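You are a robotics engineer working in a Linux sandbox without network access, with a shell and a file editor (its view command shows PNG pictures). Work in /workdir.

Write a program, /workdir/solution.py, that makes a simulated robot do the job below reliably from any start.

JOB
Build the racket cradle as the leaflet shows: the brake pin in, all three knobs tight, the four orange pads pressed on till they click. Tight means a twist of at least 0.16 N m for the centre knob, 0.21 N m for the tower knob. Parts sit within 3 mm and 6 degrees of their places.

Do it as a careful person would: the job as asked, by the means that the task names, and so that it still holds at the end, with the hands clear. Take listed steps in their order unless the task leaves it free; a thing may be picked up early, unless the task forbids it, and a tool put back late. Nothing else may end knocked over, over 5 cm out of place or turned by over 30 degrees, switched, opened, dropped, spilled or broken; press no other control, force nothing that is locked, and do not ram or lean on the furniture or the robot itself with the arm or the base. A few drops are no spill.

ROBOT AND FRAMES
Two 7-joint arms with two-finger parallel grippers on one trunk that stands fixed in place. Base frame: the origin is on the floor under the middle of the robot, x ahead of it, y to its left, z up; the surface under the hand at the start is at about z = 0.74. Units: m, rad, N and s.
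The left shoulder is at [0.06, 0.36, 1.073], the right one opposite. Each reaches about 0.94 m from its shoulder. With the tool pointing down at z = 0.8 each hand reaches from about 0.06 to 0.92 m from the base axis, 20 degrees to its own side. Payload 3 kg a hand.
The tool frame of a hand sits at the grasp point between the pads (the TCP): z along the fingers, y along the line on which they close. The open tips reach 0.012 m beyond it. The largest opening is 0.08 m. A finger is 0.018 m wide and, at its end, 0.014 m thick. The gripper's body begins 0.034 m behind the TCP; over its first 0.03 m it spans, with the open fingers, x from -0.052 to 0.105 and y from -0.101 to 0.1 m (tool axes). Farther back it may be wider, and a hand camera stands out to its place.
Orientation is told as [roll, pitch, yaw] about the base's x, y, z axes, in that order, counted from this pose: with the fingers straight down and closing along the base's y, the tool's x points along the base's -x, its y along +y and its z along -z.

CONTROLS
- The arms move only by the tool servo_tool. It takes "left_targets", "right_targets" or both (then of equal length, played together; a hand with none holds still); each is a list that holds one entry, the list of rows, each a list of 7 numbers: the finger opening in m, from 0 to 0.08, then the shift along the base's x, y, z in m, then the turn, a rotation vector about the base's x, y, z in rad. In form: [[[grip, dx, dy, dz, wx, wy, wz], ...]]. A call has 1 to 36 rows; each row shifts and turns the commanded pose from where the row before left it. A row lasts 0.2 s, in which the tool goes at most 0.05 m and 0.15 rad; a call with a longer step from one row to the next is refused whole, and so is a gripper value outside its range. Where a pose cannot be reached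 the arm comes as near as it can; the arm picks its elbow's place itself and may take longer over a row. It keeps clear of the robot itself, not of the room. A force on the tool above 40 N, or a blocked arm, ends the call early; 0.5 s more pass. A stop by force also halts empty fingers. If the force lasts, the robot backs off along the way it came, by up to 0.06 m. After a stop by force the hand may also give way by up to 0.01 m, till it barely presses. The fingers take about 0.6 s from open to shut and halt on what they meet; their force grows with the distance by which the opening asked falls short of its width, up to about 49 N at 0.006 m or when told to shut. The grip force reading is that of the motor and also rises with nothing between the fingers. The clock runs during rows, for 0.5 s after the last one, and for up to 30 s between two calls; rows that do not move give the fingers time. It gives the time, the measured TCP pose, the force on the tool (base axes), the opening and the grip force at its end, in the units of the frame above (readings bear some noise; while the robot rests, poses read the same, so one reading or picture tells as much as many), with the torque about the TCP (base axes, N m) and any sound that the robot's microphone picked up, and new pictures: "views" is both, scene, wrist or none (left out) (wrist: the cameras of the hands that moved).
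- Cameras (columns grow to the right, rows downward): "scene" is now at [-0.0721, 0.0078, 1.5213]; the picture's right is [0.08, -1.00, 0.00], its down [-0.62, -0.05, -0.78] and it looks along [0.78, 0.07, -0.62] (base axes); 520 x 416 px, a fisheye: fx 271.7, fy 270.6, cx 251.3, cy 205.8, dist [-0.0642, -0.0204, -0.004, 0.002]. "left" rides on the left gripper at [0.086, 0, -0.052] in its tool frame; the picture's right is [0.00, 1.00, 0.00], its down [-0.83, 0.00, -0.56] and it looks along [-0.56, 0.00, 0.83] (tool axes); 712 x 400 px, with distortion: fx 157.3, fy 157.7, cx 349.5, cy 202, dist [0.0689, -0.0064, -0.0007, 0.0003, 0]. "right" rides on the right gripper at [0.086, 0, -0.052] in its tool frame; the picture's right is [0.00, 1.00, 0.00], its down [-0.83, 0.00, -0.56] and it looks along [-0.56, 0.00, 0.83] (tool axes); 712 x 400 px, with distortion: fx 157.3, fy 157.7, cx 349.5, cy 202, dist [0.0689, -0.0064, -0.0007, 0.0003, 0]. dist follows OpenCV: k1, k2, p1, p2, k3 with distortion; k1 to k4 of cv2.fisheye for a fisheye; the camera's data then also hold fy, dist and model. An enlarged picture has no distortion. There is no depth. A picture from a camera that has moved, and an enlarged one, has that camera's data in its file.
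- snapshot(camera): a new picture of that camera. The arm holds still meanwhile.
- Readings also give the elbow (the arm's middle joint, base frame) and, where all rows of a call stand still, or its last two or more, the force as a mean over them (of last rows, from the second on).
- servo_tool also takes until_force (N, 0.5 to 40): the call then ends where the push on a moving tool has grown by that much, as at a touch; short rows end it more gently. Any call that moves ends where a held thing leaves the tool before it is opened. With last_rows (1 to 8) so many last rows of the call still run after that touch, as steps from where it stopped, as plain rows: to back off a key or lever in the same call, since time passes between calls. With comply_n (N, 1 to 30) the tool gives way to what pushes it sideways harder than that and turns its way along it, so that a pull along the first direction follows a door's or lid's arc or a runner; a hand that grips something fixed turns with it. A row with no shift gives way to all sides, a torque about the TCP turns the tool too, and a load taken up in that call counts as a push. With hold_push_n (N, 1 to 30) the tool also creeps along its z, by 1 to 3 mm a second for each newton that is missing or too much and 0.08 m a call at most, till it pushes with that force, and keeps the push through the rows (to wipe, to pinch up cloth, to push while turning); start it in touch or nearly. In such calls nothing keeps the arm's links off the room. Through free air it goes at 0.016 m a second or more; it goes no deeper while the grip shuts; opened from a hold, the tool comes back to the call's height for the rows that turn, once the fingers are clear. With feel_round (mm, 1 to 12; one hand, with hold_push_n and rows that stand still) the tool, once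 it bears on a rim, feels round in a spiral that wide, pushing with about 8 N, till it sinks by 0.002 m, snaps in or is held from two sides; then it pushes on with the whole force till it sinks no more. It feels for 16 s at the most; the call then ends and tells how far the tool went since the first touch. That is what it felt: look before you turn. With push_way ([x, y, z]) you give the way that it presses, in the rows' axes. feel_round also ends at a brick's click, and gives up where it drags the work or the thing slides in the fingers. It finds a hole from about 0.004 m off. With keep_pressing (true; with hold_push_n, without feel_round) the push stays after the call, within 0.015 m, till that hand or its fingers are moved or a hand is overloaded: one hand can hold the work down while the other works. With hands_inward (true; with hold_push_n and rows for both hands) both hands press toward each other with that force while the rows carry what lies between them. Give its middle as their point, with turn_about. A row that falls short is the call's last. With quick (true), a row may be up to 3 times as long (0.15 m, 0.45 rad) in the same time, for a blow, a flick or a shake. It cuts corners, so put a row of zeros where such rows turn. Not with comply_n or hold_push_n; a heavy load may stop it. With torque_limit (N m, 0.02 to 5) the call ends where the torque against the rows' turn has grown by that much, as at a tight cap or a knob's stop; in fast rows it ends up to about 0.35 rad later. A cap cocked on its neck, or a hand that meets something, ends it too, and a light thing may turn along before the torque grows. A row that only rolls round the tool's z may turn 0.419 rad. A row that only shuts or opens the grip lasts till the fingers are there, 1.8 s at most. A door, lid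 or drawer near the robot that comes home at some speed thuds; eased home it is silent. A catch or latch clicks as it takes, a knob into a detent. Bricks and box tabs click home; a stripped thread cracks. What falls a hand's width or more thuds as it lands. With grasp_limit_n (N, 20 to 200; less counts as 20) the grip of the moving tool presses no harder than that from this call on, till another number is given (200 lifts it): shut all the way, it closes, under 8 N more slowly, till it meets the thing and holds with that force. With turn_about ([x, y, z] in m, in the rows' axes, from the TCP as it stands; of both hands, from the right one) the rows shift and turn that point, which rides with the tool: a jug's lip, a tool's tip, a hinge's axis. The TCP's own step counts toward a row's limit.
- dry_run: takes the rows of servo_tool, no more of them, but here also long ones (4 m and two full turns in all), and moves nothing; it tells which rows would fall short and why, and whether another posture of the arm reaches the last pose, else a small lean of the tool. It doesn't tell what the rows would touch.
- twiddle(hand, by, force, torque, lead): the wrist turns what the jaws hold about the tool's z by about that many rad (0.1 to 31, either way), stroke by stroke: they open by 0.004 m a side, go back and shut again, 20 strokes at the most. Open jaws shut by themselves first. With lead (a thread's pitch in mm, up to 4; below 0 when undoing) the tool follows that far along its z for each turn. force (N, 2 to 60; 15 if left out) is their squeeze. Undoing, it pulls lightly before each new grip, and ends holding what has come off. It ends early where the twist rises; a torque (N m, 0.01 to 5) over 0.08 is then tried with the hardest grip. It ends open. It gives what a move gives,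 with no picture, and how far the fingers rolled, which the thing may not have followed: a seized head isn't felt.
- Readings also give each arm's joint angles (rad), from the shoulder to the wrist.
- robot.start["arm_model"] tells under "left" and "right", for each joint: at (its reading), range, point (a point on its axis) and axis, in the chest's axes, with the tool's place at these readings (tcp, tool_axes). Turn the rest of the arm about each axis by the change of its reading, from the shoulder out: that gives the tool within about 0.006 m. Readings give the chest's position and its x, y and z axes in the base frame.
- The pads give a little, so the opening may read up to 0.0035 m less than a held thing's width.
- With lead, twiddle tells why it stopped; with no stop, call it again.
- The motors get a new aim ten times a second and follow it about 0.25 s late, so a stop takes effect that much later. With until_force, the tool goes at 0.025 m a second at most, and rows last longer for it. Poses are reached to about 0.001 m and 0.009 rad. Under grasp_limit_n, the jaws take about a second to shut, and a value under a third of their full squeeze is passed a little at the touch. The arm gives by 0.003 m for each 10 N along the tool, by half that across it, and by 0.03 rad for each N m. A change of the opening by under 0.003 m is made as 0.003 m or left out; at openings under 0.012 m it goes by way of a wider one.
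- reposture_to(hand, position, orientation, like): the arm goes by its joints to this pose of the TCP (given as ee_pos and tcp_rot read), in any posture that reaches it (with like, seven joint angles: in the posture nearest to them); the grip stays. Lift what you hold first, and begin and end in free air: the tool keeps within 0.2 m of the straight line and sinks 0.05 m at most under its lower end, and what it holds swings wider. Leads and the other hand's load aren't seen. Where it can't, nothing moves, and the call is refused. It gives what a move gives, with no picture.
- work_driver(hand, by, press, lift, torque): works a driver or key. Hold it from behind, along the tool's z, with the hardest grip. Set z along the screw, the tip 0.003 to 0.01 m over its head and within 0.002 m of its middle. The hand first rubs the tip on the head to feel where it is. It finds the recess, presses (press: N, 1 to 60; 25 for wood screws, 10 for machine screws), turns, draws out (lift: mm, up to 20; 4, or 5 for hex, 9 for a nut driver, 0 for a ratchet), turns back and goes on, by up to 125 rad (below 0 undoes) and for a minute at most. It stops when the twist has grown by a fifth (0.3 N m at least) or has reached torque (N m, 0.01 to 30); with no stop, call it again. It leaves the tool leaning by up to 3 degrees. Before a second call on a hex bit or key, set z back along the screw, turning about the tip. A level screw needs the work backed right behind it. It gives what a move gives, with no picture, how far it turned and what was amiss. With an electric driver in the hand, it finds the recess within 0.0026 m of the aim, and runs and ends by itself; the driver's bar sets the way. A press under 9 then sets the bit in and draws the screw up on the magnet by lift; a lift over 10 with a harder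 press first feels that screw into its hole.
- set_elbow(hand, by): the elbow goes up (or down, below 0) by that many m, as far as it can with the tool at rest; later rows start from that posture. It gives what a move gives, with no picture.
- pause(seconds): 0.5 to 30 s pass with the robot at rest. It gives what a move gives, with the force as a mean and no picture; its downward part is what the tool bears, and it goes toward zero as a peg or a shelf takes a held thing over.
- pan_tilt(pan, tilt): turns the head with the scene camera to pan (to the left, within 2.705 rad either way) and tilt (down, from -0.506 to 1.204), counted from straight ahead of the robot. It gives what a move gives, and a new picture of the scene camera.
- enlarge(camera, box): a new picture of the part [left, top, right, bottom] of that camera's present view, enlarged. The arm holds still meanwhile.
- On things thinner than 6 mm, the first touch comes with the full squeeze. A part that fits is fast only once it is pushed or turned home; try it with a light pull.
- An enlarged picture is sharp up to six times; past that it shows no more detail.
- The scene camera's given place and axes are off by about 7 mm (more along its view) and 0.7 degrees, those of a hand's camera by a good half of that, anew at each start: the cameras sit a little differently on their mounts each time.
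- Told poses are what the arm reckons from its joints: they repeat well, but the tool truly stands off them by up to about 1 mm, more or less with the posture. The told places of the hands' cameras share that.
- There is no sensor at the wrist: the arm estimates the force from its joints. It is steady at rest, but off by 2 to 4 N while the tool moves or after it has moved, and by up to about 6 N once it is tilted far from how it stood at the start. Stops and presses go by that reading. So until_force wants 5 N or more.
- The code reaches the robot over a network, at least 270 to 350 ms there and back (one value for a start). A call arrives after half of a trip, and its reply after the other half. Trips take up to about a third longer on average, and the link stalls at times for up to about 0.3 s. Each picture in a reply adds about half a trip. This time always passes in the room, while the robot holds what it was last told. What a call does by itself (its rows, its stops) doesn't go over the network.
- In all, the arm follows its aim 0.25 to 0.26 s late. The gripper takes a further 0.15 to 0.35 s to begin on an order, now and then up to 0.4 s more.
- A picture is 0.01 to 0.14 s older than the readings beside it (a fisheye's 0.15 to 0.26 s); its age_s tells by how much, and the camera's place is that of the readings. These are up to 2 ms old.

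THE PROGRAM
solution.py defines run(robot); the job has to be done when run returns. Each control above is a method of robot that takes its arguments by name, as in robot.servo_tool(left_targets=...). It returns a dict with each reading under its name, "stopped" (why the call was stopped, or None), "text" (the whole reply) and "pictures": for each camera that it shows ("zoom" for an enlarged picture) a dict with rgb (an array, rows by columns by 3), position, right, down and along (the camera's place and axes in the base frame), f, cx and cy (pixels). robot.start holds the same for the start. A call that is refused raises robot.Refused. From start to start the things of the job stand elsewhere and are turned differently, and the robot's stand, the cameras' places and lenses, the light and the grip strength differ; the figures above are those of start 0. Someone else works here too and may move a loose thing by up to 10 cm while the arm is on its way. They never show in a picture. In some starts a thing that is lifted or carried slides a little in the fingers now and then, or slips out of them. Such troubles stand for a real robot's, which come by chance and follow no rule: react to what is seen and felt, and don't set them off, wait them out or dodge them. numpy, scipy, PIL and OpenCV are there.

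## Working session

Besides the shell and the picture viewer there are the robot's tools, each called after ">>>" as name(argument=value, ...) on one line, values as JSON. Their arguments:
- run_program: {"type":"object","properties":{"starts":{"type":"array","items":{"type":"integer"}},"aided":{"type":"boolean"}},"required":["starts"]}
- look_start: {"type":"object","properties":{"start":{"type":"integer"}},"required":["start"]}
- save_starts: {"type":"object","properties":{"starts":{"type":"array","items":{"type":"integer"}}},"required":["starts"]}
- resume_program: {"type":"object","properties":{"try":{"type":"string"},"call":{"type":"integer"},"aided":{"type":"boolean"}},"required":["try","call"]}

Start 0 reads:
clock: 0.0
left_ee_pos: [0.4959, 0.3503, 1.0454]
left_tcp_rot: [0.0, 0.0, -0.001]
left_force: [0.0, 0.0, 0.0]
left_torque: [0.0, 0.0, 0.0]
left_gripper_width: 0.0801
left_grip_force: 0.0
left_joint angles: [0.021, -0.305, 0.002, 2.471, 0.0, 0.976, 0.021]
left_elbow: [0.043, 0.36, 1.3991]
right_ee_pos: [0.6544, -0.1626, 1.0024]
right_tcp_rot: [0.0, 0.0, 0.002]
right_force: [0.0, 0.0, 0.0]
right_torque: [0.0, 0.0, 0.0]
right_gripper_width: 0.0801
right_grip_force: 0.0
right_joint angles: [0.237, 0.3, 0.091, 1.85, -0.031, 0.993, 0.34]
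right_elbow: [0.2259, -0.312, 1.3501]
chest position: [0.0, -0.0001, 1.0729]
chest axes: [[1.0, 0.0, 0.0], [0.0, 1.0, 0.0], [0.0, 0.0, 1.0]]
head pan, tilt: [0.086, 0.674]
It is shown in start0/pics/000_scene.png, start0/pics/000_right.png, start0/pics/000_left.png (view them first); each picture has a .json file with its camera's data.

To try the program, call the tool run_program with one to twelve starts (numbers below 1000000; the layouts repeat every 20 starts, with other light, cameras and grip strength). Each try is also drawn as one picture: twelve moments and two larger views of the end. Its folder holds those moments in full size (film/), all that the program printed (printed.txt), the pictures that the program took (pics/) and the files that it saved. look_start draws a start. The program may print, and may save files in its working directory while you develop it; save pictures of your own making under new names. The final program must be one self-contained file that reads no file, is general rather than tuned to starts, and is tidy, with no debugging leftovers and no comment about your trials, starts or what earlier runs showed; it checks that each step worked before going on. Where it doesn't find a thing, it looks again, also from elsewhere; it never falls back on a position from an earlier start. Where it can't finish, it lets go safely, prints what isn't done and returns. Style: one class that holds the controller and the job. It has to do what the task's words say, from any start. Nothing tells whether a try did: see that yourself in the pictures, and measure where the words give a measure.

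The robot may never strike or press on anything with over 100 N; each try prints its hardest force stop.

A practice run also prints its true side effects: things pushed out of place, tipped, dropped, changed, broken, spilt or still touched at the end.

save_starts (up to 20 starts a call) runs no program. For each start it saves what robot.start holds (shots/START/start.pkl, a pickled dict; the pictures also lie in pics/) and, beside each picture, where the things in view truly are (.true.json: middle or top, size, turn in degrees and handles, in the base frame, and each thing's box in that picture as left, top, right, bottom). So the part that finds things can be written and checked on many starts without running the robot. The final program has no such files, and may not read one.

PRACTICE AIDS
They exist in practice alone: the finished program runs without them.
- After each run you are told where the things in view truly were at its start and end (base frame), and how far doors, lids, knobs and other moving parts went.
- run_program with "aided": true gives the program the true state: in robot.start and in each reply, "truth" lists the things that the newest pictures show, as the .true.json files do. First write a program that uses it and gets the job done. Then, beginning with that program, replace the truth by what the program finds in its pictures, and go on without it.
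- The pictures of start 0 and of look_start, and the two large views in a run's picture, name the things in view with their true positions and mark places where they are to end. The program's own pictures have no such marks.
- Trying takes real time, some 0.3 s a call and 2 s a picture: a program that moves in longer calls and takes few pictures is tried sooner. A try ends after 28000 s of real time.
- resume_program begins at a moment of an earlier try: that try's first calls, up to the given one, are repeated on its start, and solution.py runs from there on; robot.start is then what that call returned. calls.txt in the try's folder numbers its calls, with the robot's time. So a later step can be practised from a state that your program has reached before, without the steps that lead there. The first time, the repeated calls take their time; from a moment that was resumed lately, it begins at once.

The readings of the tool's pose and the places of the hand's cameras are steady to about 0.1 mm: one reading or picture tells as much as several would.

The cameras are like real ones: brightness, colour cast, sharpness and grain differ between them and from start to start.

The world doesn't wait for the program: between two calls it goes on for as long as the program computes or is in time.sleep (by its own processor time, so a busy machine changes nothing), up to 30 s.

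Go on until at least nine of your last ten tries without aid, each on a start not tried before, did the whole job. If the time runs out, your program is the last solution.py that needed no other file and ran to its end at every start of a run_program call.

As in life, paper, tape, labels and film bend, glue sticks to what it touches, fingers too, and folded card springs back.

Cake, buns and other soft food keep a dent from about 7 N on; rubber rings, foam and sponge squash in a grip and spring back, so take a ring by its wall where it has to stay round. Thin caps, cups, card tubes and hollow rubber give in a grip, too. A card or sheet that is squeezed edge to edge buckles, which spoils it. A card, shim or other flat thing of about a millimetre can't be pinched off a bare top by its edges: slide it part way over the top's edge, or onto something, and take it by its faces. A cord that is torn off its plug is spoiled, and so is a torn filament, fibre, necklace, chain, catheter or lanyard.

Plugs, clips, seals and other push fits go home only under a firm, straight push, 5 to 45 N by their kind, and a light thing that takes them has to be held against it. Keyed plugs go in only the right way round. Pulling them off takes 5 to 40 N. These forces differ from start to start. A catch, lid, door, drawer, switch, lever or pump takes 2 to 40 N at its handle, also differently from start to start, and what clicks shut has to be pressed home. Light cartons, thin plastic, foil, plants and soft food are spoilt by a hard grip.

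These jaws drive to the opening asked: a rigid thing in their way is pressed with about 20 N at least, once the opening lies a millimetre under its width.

```bash
cd /workdir; ls -laR . | head -50; cat start0/pics/*.json; nproc; free -g; python3 -c "import numpy, scipy, cv2, PIL; print(numpy.__version__, scipy.__version__, cv2.__version__, PIL.__version__)"; python3 --version
```

```text
.:
total 16
drwxr-xr-x  4 agent agent 4096 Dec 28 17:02 .
drwxr-xr-x 22 root  root  4096 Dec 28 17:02 ..
drwxr-xr-x  2 agent agent 4096 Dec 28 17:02 pics
drwxr-xr-x  3 agent agent 4096 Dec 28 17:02 start0

./pics:
total 8
drwxr-xr-x 2 agent agent 4096 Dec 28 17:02 .
drwxr-xr-x 4 agent agent 4096 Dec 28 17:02 ..

./start0:
total 12
drwxr-xr-x 3 agent agent 4096 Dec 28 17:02 .
drwxr-xr-x 4 agent agent 4096 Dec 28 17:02 ..
drwxr-xr-x 2 agent agent 4096 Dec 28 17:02 pics

./start0/pics:
total 1072
drwxr-xr-x 2 agent agent   4096 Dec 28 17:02 .
drwxr-xr-x 3 agent agent   4096 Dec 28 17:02 ..
-rw-r--r-- 1 agent agent    273 Jan  1  1970 000_left.json
-rw-r--r-- 1 agent agent 367284 Jan  1  1970 000_left.png
-rw-r--r-- 1 agent agent    277 Jan  1  1970 000_right.json
-rw-r--r-- 1 agent agent 395510 Jan  1  1970 000_right.png
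-rw-r--r-- 1 agent agent    275 Jan  1  1970 000_scene.json
-rw-r--r-- 1 agent agent 310742 Jan  1  1970 000_scene.png
{"position": [0.4102, 0.3497, 1.0971], "right": [0.0016, 1.0, -0.0005], "down": [0.826, -0.001, 0.5637], "along": [0.5637, -0.0013, -0.826], "f": 157.3, "cx": 349.5, "cy": 202.0, "fy": 157.7, "dist": [0.0689, -0.0064, -0.0007, 0.0003, 0], "model": "radial", "age_s": 0.114}{"position": [0.5681, -0.1627, 1.0547], "right": [-0.0009, 1.0, -0.0017], "down": [0.8266, 0.0016, 0.5628], "along": [0.5628, -0.0009, -0.8266], "f": 157.3, "cx": 349.5, "cy": 202.0, "fy": 157.7, "dist": [0.0689, -0.0064, -0.0007, 0.0003, 0], "model": "radial", "age_s": 0.119}{"position": [-0.0721, 0.0078, 1.5213], "right": [0.0846, -0.9964, 0.0], "down": [-0.6218, -0.0528, -0.7814], "along": [0.7786, 0.0661, -0.6241], "f": 271.7, "cx": 251.3, "cy": 205.8, "fy": 270.6, "dist": [-0.0642, -0.0204, -0.004, 0.002], "model": "fisheye", "age_s": 0.188}2
               total        used        free      shared  buff/cache   available
Mem:               3           0           3           0           0           3
Swap:              0           0           0
2.3.5 1.16.1 4.12.0 12.3.0
Python 3.13.15
```

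View /workdir/start0/pics/000_scene.png

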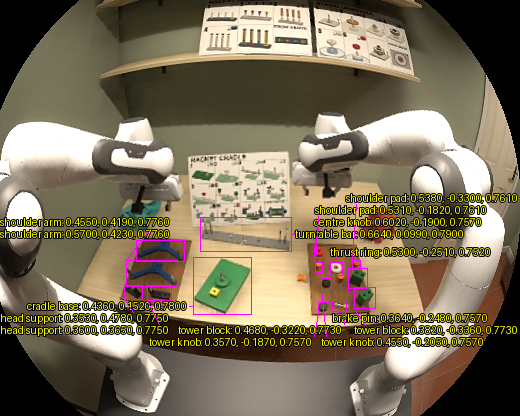

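View /workdir/start0/pics/000_right.png

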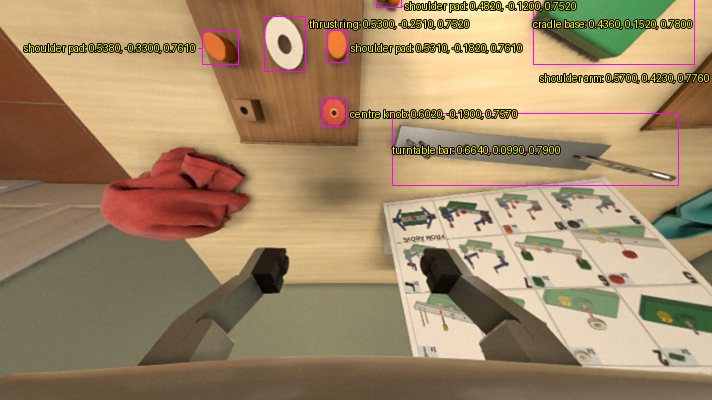

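View /workdir/start0/pics/000_left.png

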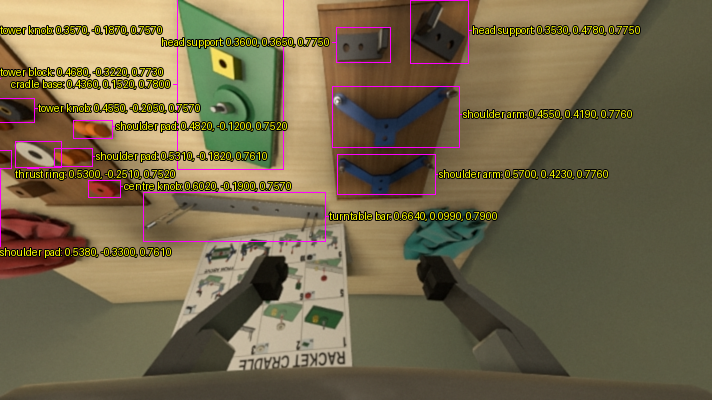

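>>> save_starts(starts=[0,1,2,3,4,5,6,7,8,9,10,11,12,13,14,15,16,17,18,19])

```text
shots/0: start.pkl, pics/000_scene.true.json, pics/000_right.true.json, pics/000_left.true.json
shots/1: start.pkl, pics/000_scene.true.json, pics/000_right.true.json, pics/000_left.true.json
shots/2: start.pkl, pics/000_scene.true.json, pics/000_right.true.json, pics/000_left.true.json
shots/3: start.pkl, pics/000_scene.true.json, pics/000_right.true.json, pics/000_left.true.json
shots/4: start.pkl, pics/000_scene.true.json, pics/000_right.true.json, pics/000_left.true.json
shots/5: start.pkl, pics/000_scene.true.json, pics/000_right.true.json, pics/000_left.true.json
shots/6: start.pkl, pics/000_scene.true.json, pics/000_right.true.json, pics/000_left.true.json
shots/7: start.pkl, pics/000_scene.true.json, pics/000_right.true.json, pics/000_left.true.json
shots/8: start.pkl, pics/000_scene.true.json, pics/000_right.true.json, pics/000_left.true.json
shots/9: start.pkl, pics/000_scene.true.json, pics/000_right.true.json, pics/000_left.true.json
shots/10: start.pkl, pics/000_scene.true.json, pics/000_right.true.json, pics/000_left.true.json
shots/11: start.pkl, pics/000_scene.true.json, pics/000_right.true.json, pics/000_left.true.json
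shots/12: start.pkl, pics/000_scene.true.json, pics/000_right.true.json, pics/000_left.true.json
shots/13: start.pkl, pics/000_scene.true.json, pics/000_right.true.json, pics/000_left.true.json
shots/14: start.pkl, pics/000_scene.true.json, pics/000_right.true.json, pics/000_left.true.json
shots/15: start.pkl, pics/000_scene.true.json, pics/000_right.true.json, pics/000_left.true.json
shots/16: start.pkl, pics/000_scene.true.json, pics/000_right.true.json, pics/000_left.true.json
shots/17: start.pkl, pics/000_scene.true.json, pics/000_right.true.json, pics/000_left.true.json
shots/18: start.pkl, pics/000_scene.true.json, pics/000_right.true.json, pics/000_left.true.json
shots/19: start.pkl, pics/000_scene.true.json, pics/000_right.true.json, pics/000_left.true.json
```

```bash
cd /workdir; cat > solution.py <<'EOF'
import numpy as np
from PIL import Image
def run(robot):
    print({k:v for k,v in robot.start.items() if k not in ('pictures',)})
    for i,box in enumerate([[185,148,295,222],[187,150,243,190],[237,150,293,190],[187,183,243,223],[237,183,293,223],[120,230,200,310],[185,210,295,320],[300,235,385,320]]):
        r=robot.enlarge(camera='scene',box=box)
        print(r['text'])
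        p=r['pictures']['zoom']
        print({k:(v if k!='rgb' else v.shape) for k,v in p.items()})
EOF
```

```text
(no output)
```

>>> run_program(starts=[0], aided=true)

```text
start 0: the program ran to its end; ended at 4 s after 8 calls; force stops 0; side effects: none; picture: runs/002_start0/film.png
truly, at the start (base frame, m): cradle base middle [0.436, 0.152, 0.78], turned 160.0 degrees; thrust ring middle [0.53, -0.251, 0.752], turned -79.0 degrees; turntable bar middle [0.664, 0.099, 0.79], turned -96.0 degrees; brake pin middle [0.364, -0.248, 0.757], turned -17.0 degrees; tower block middle [0.382, -0.336, 0.773], turned 118.0 degrees; shoulder arm middle [0.57, 0.423, 0.776], turned 2.0 degrees; head support middle [0.353, 0.478, 0.775], turned 69.0 degrees; tower block middle [0.468, -0.322, 0.773], turned 57.0 degrees; shoulder arm middle [0.455, 0.419, 0.776], turned 2.0 degrees; head support middle [0.36, 0.365, 0.775], turned -88.0 degrees; centre knob middle [0.602, -0.19, 0.757], turned 90.0 degrees; tower knob middle [0.455, -0.205, 0.757], turned 90.0 degrees; shoulder pad middle [0.482, -0.12, 0.752], turned -9.0 degrees; shoulder pad middle [0.531, -0.182, 0.761], turned -109.0 degrees; tower knob middle [0.357, -0.187, 0.757], turned 65.0 degrees; shoulder pad middle [0.538, -0.33, 0.761], turned 127.0 degrees
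truly, at the end (base frame, m): cradle base middle [0.436, 0.152, 0.78], turned 160.0 degrees; thrust ring middle [0.53, -0.251, 0.752], turned -79.0 degrees; turntable bar middle [0.664, 0.099, 0.79], turned -96.0 degrees; brake pin middle [0.364, -0.248, 0.757], turned -17.0 degrees; tower block middle [0.382, -0.336, 0.773], turned 118.0 degrees; shoulder arm middle [0.57, 0.423, 0.776], turned 2.0 degrees; head support middle [0.353, 0.478, 0.775], turned 69.0 degrees; tower block middle [0.468, -0.322, 0.773], turned 57.0 degrees; shoulder arm middle [0.455, 0.419, 0.776], turned 2.0 degrees; head support middle [0.36, 0.365, 0.775], turned -88.0 degrees; centre knob middle [0.602, -0.19, 0.757], turned 90.0 degrees; tower knob middle [0.455, -0.205, 0.757], turned 90.0 degrees; shoulder pad middle [0.482, -0.12, 0.752], turned -9.0 degrees; shoulder pad middle [0.531, -0.182, 0.761], turned -109.0 degrees; tower knob middle [0.357, -0.187, 0.757], turned 65.0 degrees; shoulder pad middle [0.538, -0.33, 0.761], turned 127.0 degrees
0015, 1.0, -0.0004], [-0.0009, -0.0004, -1.0]]}}}
4.55 times; it has an f, cx and cy of its own
{'position': array([-0.0721,  0.0078,  1.5213]), 'right': array([ 0.0846, -0.9964,  0.    ]), 'down': array([-0.6218, -0.0528, -0.7814]), 'along': array([ 0.7786,  0.0661, -0.6241]), 'f': 1236.9, 'cx': 315.0, 'cy': 359.6, 'age_s': 0.167, 'rgb': (520, 520, 3)}
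7.14 times; it has an f, cx and cy of its own
{'position': array([-0.0721,  0.0078,  1.5213]), 'right': array([ 0.0846, -0.9964,  0.    ]), 'down': array([-0.6218, -0.0528, -0.7814]), 'along': array([ 0.7786,  0.0661, -0.6241]), 'f': 1939.8, 'cx': 528.6, 'cy': 525.0, 'age_s': 0.183, 'rgb': (520, 520, 3)}
7.14 times; it has an f, cx and cy of its own
{'position': array([-0.0721,  0.0078,  1.5213]), 'right': array([ 0.0846, -0.9964,  0.    ]), 'down': array([-0.6218, -0.0528, -0.7814]), 'along': array([ 0.7786,  0.0661, -0.6241]), 'f': 1939.8, 'cx': 158.9, 'cy': 521.9, 'age_s': 0.188, 'rgb': (520, 520, 3)}
7.14 times; it has an f, cx and cy of its own
{'position': array([-0.0721,  0.0078,  1.5213]), 'right': array([ 0.0846, -0.9964,  0.    ]), 'down': array([-0.6218, -0.0528, -0.7814]), 'along': array([ 0.7786,  0.0661, -0.6241]), 'f': 1939.8, 'cx': 525.0, 'cy': 280.4, 'age_s': 0.17, 'rgb': (520, 520, 3)}
7.14 times; it has an f, cx and cy of its own
{'position': array([-0.0721,  0.0078,  1.5213]), 'right': array([ 0.0846, -0.9964,  0.    ]), 'down': array([-0.6218, -0.0528, -0.7814]), 'along': array([ 0.7786,  0.0661, -0.6241]), 'f': 1939.8, 'cx': 160.5, 'cy': 280.4, 'age_s': 0.175, 'rgb': (520, 520, 3)}
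4.95 times; it has an f, cx and cy of its own
{'position': array([-0.0721,  0.0078,  1.5213]), 'right': array([ 0.0846, -0.9964,  0.    ]), 'down': array([-0.6218, -0.0528, -0.7814]), 'along': array([ 0.7786,  0.0661, -0.6241]), 'f': 1345.6, 'cx': 778.4, 'cy': -111.3, 'age_s': 0.191, 'rgb': (520, 520, 3)}
4.23 times; it has an f, cx and cy of its own
{'position': array([-0.0721,  0.0078,  1.5213]), 'right': array([ 0.0846, -0.9964,  0.    ]), 'down': array([-0.6218, -0.0528, -0.7814]), 'along': array([ 0.7786,  0.0661, -0.6241]), 'f': 1148.4, 'cx': 314.4, 'cy': -17.9, 'age_s': 0.163, 'rgb': (520, 520, 3)}
4.56 times; it has an f, cx and cy of its own
{'position': array([-0.0721,  0.0078,  1.5213]), 'right': array([ 0.0846, -0.9964,  0.    ]), 'down': array([-0.6218, -0.0528, -0.7814]), 'along': array([ 0.7786,  0.0661, -0.6241]), 'f': 1240.0, 'cx': -226.6, 'cy': -128.5, 'age_s': 0.178, 'rgb': (520, 520, 3)}
```

```bash
cd /workdir; ls -R runs/002_start0; head -c 9000 runs/002_start0/printed.txt; echo; cat shots/0/pics/000_scene.true.json
```

```text
runs/002_start0:
calls.txt
film
film.png
pics
printed.txt
solution.py

runs/002_start0/film:
00_0s.png
01_0s.png
02_0s.png
03_0s.png
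04_0s.png
05_0s.png
06_4s.png
07_4s.png
08_4s.png
09_4s.png
10_4s.png
11_4s.png

runs/002_start0/pics:
000_left.json
000_left.png
000_right.json
000_right.png
000_scene.json
000_scene.png
001_zoom.json
001_zoom.png
002_zoom.json
002_zoom.png
003_zoom.json
003_zoom.png
004_zoom.json
004_zoom.png
005_zoom.json
005_zoom.png
006_zoom.json
006_zoom.png
007_zoom.json
007_zoom.png
008_zoom.json
008_zoom.png
{'stopped': None, 'text': 'clock: 0.0\nleft_ee_pos: [0.4959, 0.3503, 1.0454]\nleft_tcp_rot: [0.0, 0.0, -0.001]\nleft_force: [0.0, 0.0, 0.0]\nleft_torque: [0.0, 0.0, 0.0]\nleft_gripper_width: 0.0801\nleft_grip_force: 0.0\nleft_joint angles: [0.021, -0.305, 0.002, 2.471, 0.0, 0.976, 0.021]\nleft_elbow: [0.043, 0.36, 1.3991]\nright_ee_pos: [0.6544, -0.1626, 1.0024]\nright_tcp_rot: [0.0, 0.0, 0.002]\nright_force: [0.0, 0.0, 0.0]\nright_torque: [0.0, 0.0, 0.0]\nright_gripper_width: 0.0801\nright_grip_force: 0.0\nright_joint angles: [0.237, 0.3, 0.091, 1.85, -0.031, 0.993, 0.34]\nright_elbow: [0.2259, -0.312, 1.3501]\nchest position: [0.0, -0.0001, 1.0729]\nchest axes: [[1.0, 0.0, 0.0], [0.0, 1.0, 0.0], [0.0, 0.0, 1.0]]\nhead pan, tilt: [0.086, 0.674]', 'clock': 0.0, 'left_ee_pos': [0.4959, 0.3503, 1.0454], 'left_tcp_rot': [0.0, 0.0, -0.001], 'left_force': [0.0, 0.0, 0.0], 'left_torque': [0.0, 0.0, 0.0], 'left_gripper_width': 0.0801, 'left_grip_force': 0.0, 'left_joint angles': [0.021, -0.305, 0.002, 2.471, 0.0, 0.976, 0.021], 'left_elbow': [0.043, 0.36, 1.3991], 'right_ee_pos': [0.6544, -0.1626, 1.0024], 'right_tcp_rot': [0.0, 0.0, 0.002], 'right_force': [0.0, 0.0, 0.0], 'right_torque': [0.0, 0.0, 0.0], 'right_gripper_width': 0.0801, 'right_grip_force': 0.0, 'right_joint angles': [0.237, 0.3, 0.091, 1.85, -0.031, 0.993, 0.34], 'right_elbow': [0.2259, -0.312, 1.3501], 'chest position':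 [0.0, -0.0001, 1.0729], 'chest axes': [[1.0, 0.0, 0.0], [0.0, 1.0, 0.0], [0.0, 0.0, 1.0]], 'head pan, tilt': [0.086, 0.674], 'truth': [{'name': 'cradle base', 'centre': [0.436, 0.152, 0.78], 'size': [0.2, 0.12, 0.079], 'yaw': 160.0, 'tilt': 0, 'foot_top_z': [0.74, 0.819]}, {'name': 'thrust ring', 'centre': [0.53, -0.251, 0.752], 'size': [0.046, 0.044, 0.009], 'yaw': -79.0, 'tilt': 0, 'foot_top_z': [0.748, 0.757]}, {'name': 'turntable bar', 'centre': [0.664, 0.099, 0.79], 'size': [0.36, 0.045, 0.1], 'yaw': -96.0, 'tilt': 0, 'foot_top_z': [0.74, 0.84]}, {'name': 'brake pin', 'centre': [0.364, -0.248, 0.757], 'size': [0.018, 0.018, 0.057], 'yaw': -17.0, 'tilt': 91, 'foot_top_z': [0.748, 0.767]}, {'name': 'tower block', 'centre': [0.382, -0.336, 0.773], 'size': [0.046, 0.032, 0.05], 'yaw': 118.0, 'tilt': 0, 'foot_top_z': [0.748, 0.798]}, {'name': 'shoulder arm', 'centre': [0.57, 0.423, 0.776], 'size': [0.09, 0.198, 0.056], 'yaw': 2.0, 'tilt': 0, 'foot_top_z': [0.748, 0.804]}, {'name': 'head support', 'centre': [0.353, 0.478, 0.775], 'size': [0.069, 0.026, 0.054], 'yaw': 69.0, 'tilt': 0, 'foot_top_z': [0.748, 0.802]}, {'name': 'tower block', 'centre': [0.468, -0.322, 0.773], 'size': [0.046, 0.032, 0.05], 'yaw': 57.0, 'tilt': 0, 'foot_top_z': [0.748, 0.798]}, {'name': 'shoulder arm', 'centre': [0.455, 0.419, 0.776], 'size': [0.09, 0.198, 0.056], 'yaw': 2.0, 'tilt': 0, 'foot_top_z': [0.748, 0.804]}, {'name': 'head support', 'centre': [0.36, 0.365, 0.775], 'size': [0.069, 0.026, 0.054], 'yaw': -88.0, 'tilt': 0, 'foot_top_z': [0.748, 0.802]}, {'name': 'centre knob', 'centre': [0.602, -0.19, 0.757], 'size': [0.038, 0.038, 0.018], 'yaw': 90.0, 'tilt': 0, 'foot_top_z': [0.748, 0.766]}, {'name': 'tower knob', 'centre': [0.455, -0.205, 0.757], 'size': [0.032, 0.032, 0.018], 'yaw': 90.0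, 'tilt': 0, 'foot_top_z': [0.748, 0.766]}, {'name': 'shoulder pad', 'centre': [0.482, -0.12, 0.752], 'size': [0.024, 0.024, 0.027], 'yaw': -9.0, 'tilt': 90, 'foot_top_z': [0.737, 0.766]}, {'name': 'shoulder pad', 'centre': [0.531, -0.182, 0.761], 'size': [0.024, 0.024, 0.027], 'yaw': -109.0, 'tilt': 0, 'foot_top_z': [0.748, 0.775]}, {'name': 'tower knob', 'centre': [0.357, -0.187, 0.757], 'size': [0.032, 0.032, 0.018], 'yaw': 65.0, 'tilt': 0, 'foot_top_z': [0.748, 0.766]}, {'name': 'shoulder pad', 'centre': [0.538, -0.33, 0.761], 'size': [0.024, 0.024, 0.027], 'yaw': 127.0, 'tilt': 0, 'foot_top_z': [0.748, 0.775]}], 'arm_model': {'left': {'at': [0.02147, -0.30613, 0.00122, 2.47139, -0.00017, 0.97599, 0.02164], 'range': [[-2.86234, 2.86234], [-1.72788, 1.72788], [-2.86234, 2.86234], [0.10472, 3.03687], [-2.86234, 2.86234], [-0.57596, 3.12414], [-3.64774, 2.07694]], 'point': [[0.06, 0.36, 0.0], [0.06, 0.36, 0.0], [-0.0352, 0.362, 0.3013], [0.0434, 0.3603, 0.3262], [0.4077, 0.3521, 0.1795], [0.4077, 0.3521, 0.1795], [0.4957, 0.3502, 0.0725]], 'axis': [[0.0, 0.0, -1.0], [0.0214, 0.9998, 0.0], [0.3014, -0.0064, -0.9535], [0.0225, 0.9997, 0.0003], [-0.8283, 0.0184, 0.56], [0.0226, 0.9997, 0.0005], [-0.0003, -0.0004, 1.0]], 'slides': [False, False, False, False, False, False, False], 'tcp': [0.4957, 0.3502, -0.0275], 'tool_axes': [[-1.0, 0.001, -0.0003], [0.001, 1.0, 0.0004], [0.0003, 0.0004, -1.0]]}, 'right': {'at': [0.23789, 0.30107, 0.09006, 1.84987, -0.03194, 0.99309, 0.33999], 'range': [[-2.86234, 2.86234], [-1.72788, 1.72788], [-2.86234, 2.86234], [0.10472, 3.03687], [-2.86234, 2.86234], [-0.57596, 3.12414], [-3.64774, 2.07694]], 'point': [[0.06, -0.36, 0.0], [0.06, -0.36, 0.0], [0.1511, -0.3379, 0.3018], [0.2256, -0.3122, 0.2774], [0.5719, -0.192, 0.1364], [0.5719, -0.192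, 0.1364], [0.6547, -0.1626, 0.0294]], 'axis': [[0.0, 0.0, 1.0], [-0.2357, 0.9718, 0.0], [0.2882, 0.0699, 0.955], [-0.3182, 0.9477, 0.0266], [0.7889, 0.2802, -0.5469], [-0.3348, 0.9423, -0.0001], [-0.0009, -0.0004, -1.0]], 'slides': [False, False, False, False, False, False, False], 'tcp': [0.6546, -0.1626, -0.0706], 'tool_axes': [[-1.0, -0.0015, 0.0009], [-0.0015, 1.0, -0.0004], [-0.0009, -0.0004, -1.0]]}}}
4.55 times; it has an f, cx and cy of its own
{'position': array([-0.0721,  0.0078,  1.5213]), 'right': array([ 0.0846, -0.9964,  0.    ]), 'down': array([-0.6218, -0.0528, -0.7814]), 'along': array([ 0.7786,  0.0661, -0.6241]), 'f': 1236.9, 'cx': 315.0, 'cy': 359.6, 'age_s': 0.167, 'rgb': (520, 520, 3)}
7.14 times; it has an f, cx and cy of its own
{'position': array([-0.0721,  0.0078,  1.5213]), 'right': array([ 0.0846, -0.9964,  0.    ]), 'down': array([-0.6218, -0.0528, -0.7814]), 'along': array([ 0.7786,  0.0661, -0.6241]), 'f': 1939.8, 'cx': 528.6, 'cy': 525.0, 'age_s': 0.183, 'rgb': (520, 520, 3)}
7.14 times; it has an f, cx and cy of its own
{'position': array([-0.0721,  0.0078,  1.5213]), 'right': array([ 0.0846, -0.9964,  0.    ]), 'down': array([-0.6218, -0.0528, -0.7814]), 'along': array([ 0.7786,  0.0661, -0.6241]), 'f': 1939.8, 'cx': 158.9, 'cy': 521.9, 'age_s': 0.188, 'rgb': (520, 520, 3)}
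7.14 times; it has an f, cx and cy of its own
{'position': array([-0.0721,  0.0078,  1.5213]), 'right': array([ 0.0846, -0.9964,  0.    ]), 'down': array([-0.6218, -0.0528, -0.7814]), 'along': array([ 0.7786,  0.0661, -0.6241]), 'f': 1939.8, 'cx': 525.0, 'cy': 280.4, 'age_s': 0.17, 'rgb': (520, 520, 3)}
7.14 times; it has an f, cx and cy of its own
{'position': array([-0.0721,  0.0078,  1.5213]), 'right': array([ 0.0846, -0.9964,  0.    ]), 'down': array([-0.6218, -0.0528, -0.7814]), 'along': array([ 0.7786,  0.0661, -0.6241]), 'f': 1939.8, 'cx': 160.5, 'cy': 280.4, 'age_s': 0.175, 'rgb': (520, 520, 3)}
4.95 times; it has an f, cx and cy of its own
{'position': array([-0.0721,  0.0078,  1.5213]), 'right': array([ 0.0846, -0.9964,  0.    ]), 'down': array([-0.6218, -0.0528, -0.7814]), 'along': array([ 0.7786,  0.0661, -0.6241]), 'f': 1345.6, 'cx': 778.4, 'cy': -111.3, 'age_s': 0.191, 'rgb': (520, 520, 3)}
4.23 times; it has an f, cx and cy of its own
{'position': array([-0.0721,  0.0078,  1.5213]), 'right': array([ 0.0846, -0.9964,  0.    ]), 'down': array([-0.6218, -0.0528, -0.7814]), 'along': array([ 0.7786,  0.0661, -0.6241]), 'f': 1148.4, 'cx': 314.4, 'cy': -17.9, 'age_s': 0.163, 'rgb': (520, 520, 3)}
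4.56 times; it has an f, cx and cy of its own
{'position': array([-0.0721,  0.0078,  1.5213]), 'right': array([ 0.0846, -0.9964,  0.    ]), 'down': array([-0.6218, -0.0528, -0.7814]), 'along': array([ 0.7786,  0.0661, -0.6241]), 'f': 1240.0, 'cx': -226.6, 'cy': -128.5, 'age_s': 0.178, 'rgb': (520, 520, 3)}

{"time_s": 0.0, "things": [{"name": "cradle base", "centre": [0.436, 0.152, 0.78], "size": [0.2, 0.12, 0.079], "yaw": 160.0, "tilt": 0, "foot_top_z": [0.74, 0.819], "box": [193, 257, 251, 314]}, {"name": "thrust ring", "centre": [0.53, -0.251, 0.752], "size": [0.046, 0.044, 0.009], "yaw": -79.0, "tilt": 0, "foot_top_z": [0.748, 0.757], "box": [330, 262, 342, 275]}, {"name": "turntable bar", "centre": [0.664, 0.099, 0.79], "size": [0.36, 0.045, 0.1], "yaw": -96.0, "tilt": 0, "foot_top_z": [0.74, 0.84], "box": [200, 217, 291, 251]}, {"name": "brake pin", "centre": [0.364, -0.248, 0.757], "size": [0.018, 0.018, 0.057], "yaw": -17.0, "tilt": 91, "foot_top_z": [0.748, 0.767], "box": [332, 301, 349, 311]}, {"name": "tower block", "centre": [0.382, -0.336, 0.773], "size": [0.046, 0.032, 0.05], "yaw": 118.0, "tilt": 0, "foot_top_z": [0.748, 0.798], "box": [354, 287, 375, 308]}, {"name": "shoulder arm", "centre": [0.57, 0.423, 0.776], "size": [0.09, 0.198, 0.056], "yaw": 2.0, "tilt": 0, "foot_top_z": [0.748, 0.804], "box": [136, 240, 184, 261]}, {"name": "head support", "centre": [0.353, 0.478, 0.775], "size": [0.069, 0.026, 0.054], "yaw": 69.0, "tilt": 0, "foot_top_z": [0.748, 0.802], "box": [124, 285, 142, 299]}, {"name": "tower block", "centre": [0.468, -0.322, 0.773], "size": [0.046, 0.032, 0.05], "yaw": 57.0, "tilt": 0, "foot_top_z": [0.748, 0.798], "box": [348, 268, 367, 288]}, {"name": "shoulder arm", "centre": [0.455, 0.419, 0.776], "size": [0.09, 0.198, 0.056], "yaw":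 2.0, "tilt": 0, "foot_top_z": [0.748, 0.804], "box": [126, 260, 177, 286]}, {"name": "head support", "centre": [0.36, 0.365, 0.775], "size": [0.069, 0.026, 0.054], "yaw": -88.0, "tilt": 0, "foot_top_z": [0.748, 0.802], "box": [147, 285, 171, 300]}, {"name": "centre knob", "centre": [0.602, -0.19, 0.757], "size": [0.038, 0.038, 0.018], "yaw": 90.0, "tilt": 0, "foot_top_z": [0.748, 0.766], "box": [314, 247, 323, 257]}, {"name": "tower knob", "centre": [0.455, -0.205, 0.757], "size": [0.032, 0.032, 0.018], "yaw": 90.0, "tilt": 0, "foot_top_z": [0.748, 0.766], "box": [321, 278, 331, 289]}, {"name": "shoulder pad", "centre": [0.482, -0.12, 0.752], "size": [0.024, 0.024, 0.027], "yaw": -9.0, "tilt": 90, "foot_top_z": [0.737, 0.766]}, {"name": "shoulder pad", "centre": [0.531, -0.182, 0.761], "size": [0.024, 0.024, 0.027], "yaw": -109.0, "tilt": 0, "foot_top_z": [0.748, 0.775], "box": [315, 262, 322, 272]}, {"name": "tower knob", "centre": [0.357, -0.187, 0.757], "size": [0.032, 0.032, 0.018], "yaw": 65.0, "tilt": 0, "foot_top_z": [0.748, 0.766], "box": [318, 302, 329, 313]}, {"name": "shoulder pad", "centre": [0.538, -0.33, 0.761], "size": [0.024, 0.024, 0.027], "yaw": 127.0, "tilt": 0, "foot_top_z": [0.748, 0.775], "box": [352, 260, 360, 269]}]}
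```

View /workdir/runs/002_start0/pics/001_zoom.png

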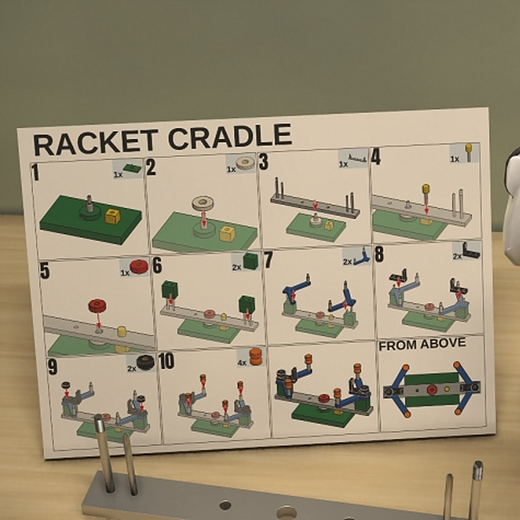

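```bash
cd /workdir/runs/002_start0/pics; python3 -c "
from PIL import Image
a=[Image.open(f'00{i}_zoom.png') for i in (2,3,4,5)]
W=Image.new('RGB',(1040,1040))
for i,im in enumerate(a): W.paste(im,((i%2)*520,(i//2)*520))
W.resize((1560,1560),Image.LANCZOS).save('/tmp/leaf.png')
a=[Image.open(f'00{i}_zoom.png') for i in (6,7,8)]
W=Image.new('RGB',(1560,520))
for i,im in enumerate(a): W.paste(im,(i*520,0))
W.save('/tmp/parts.png')
"
```

```text
(no output)
```

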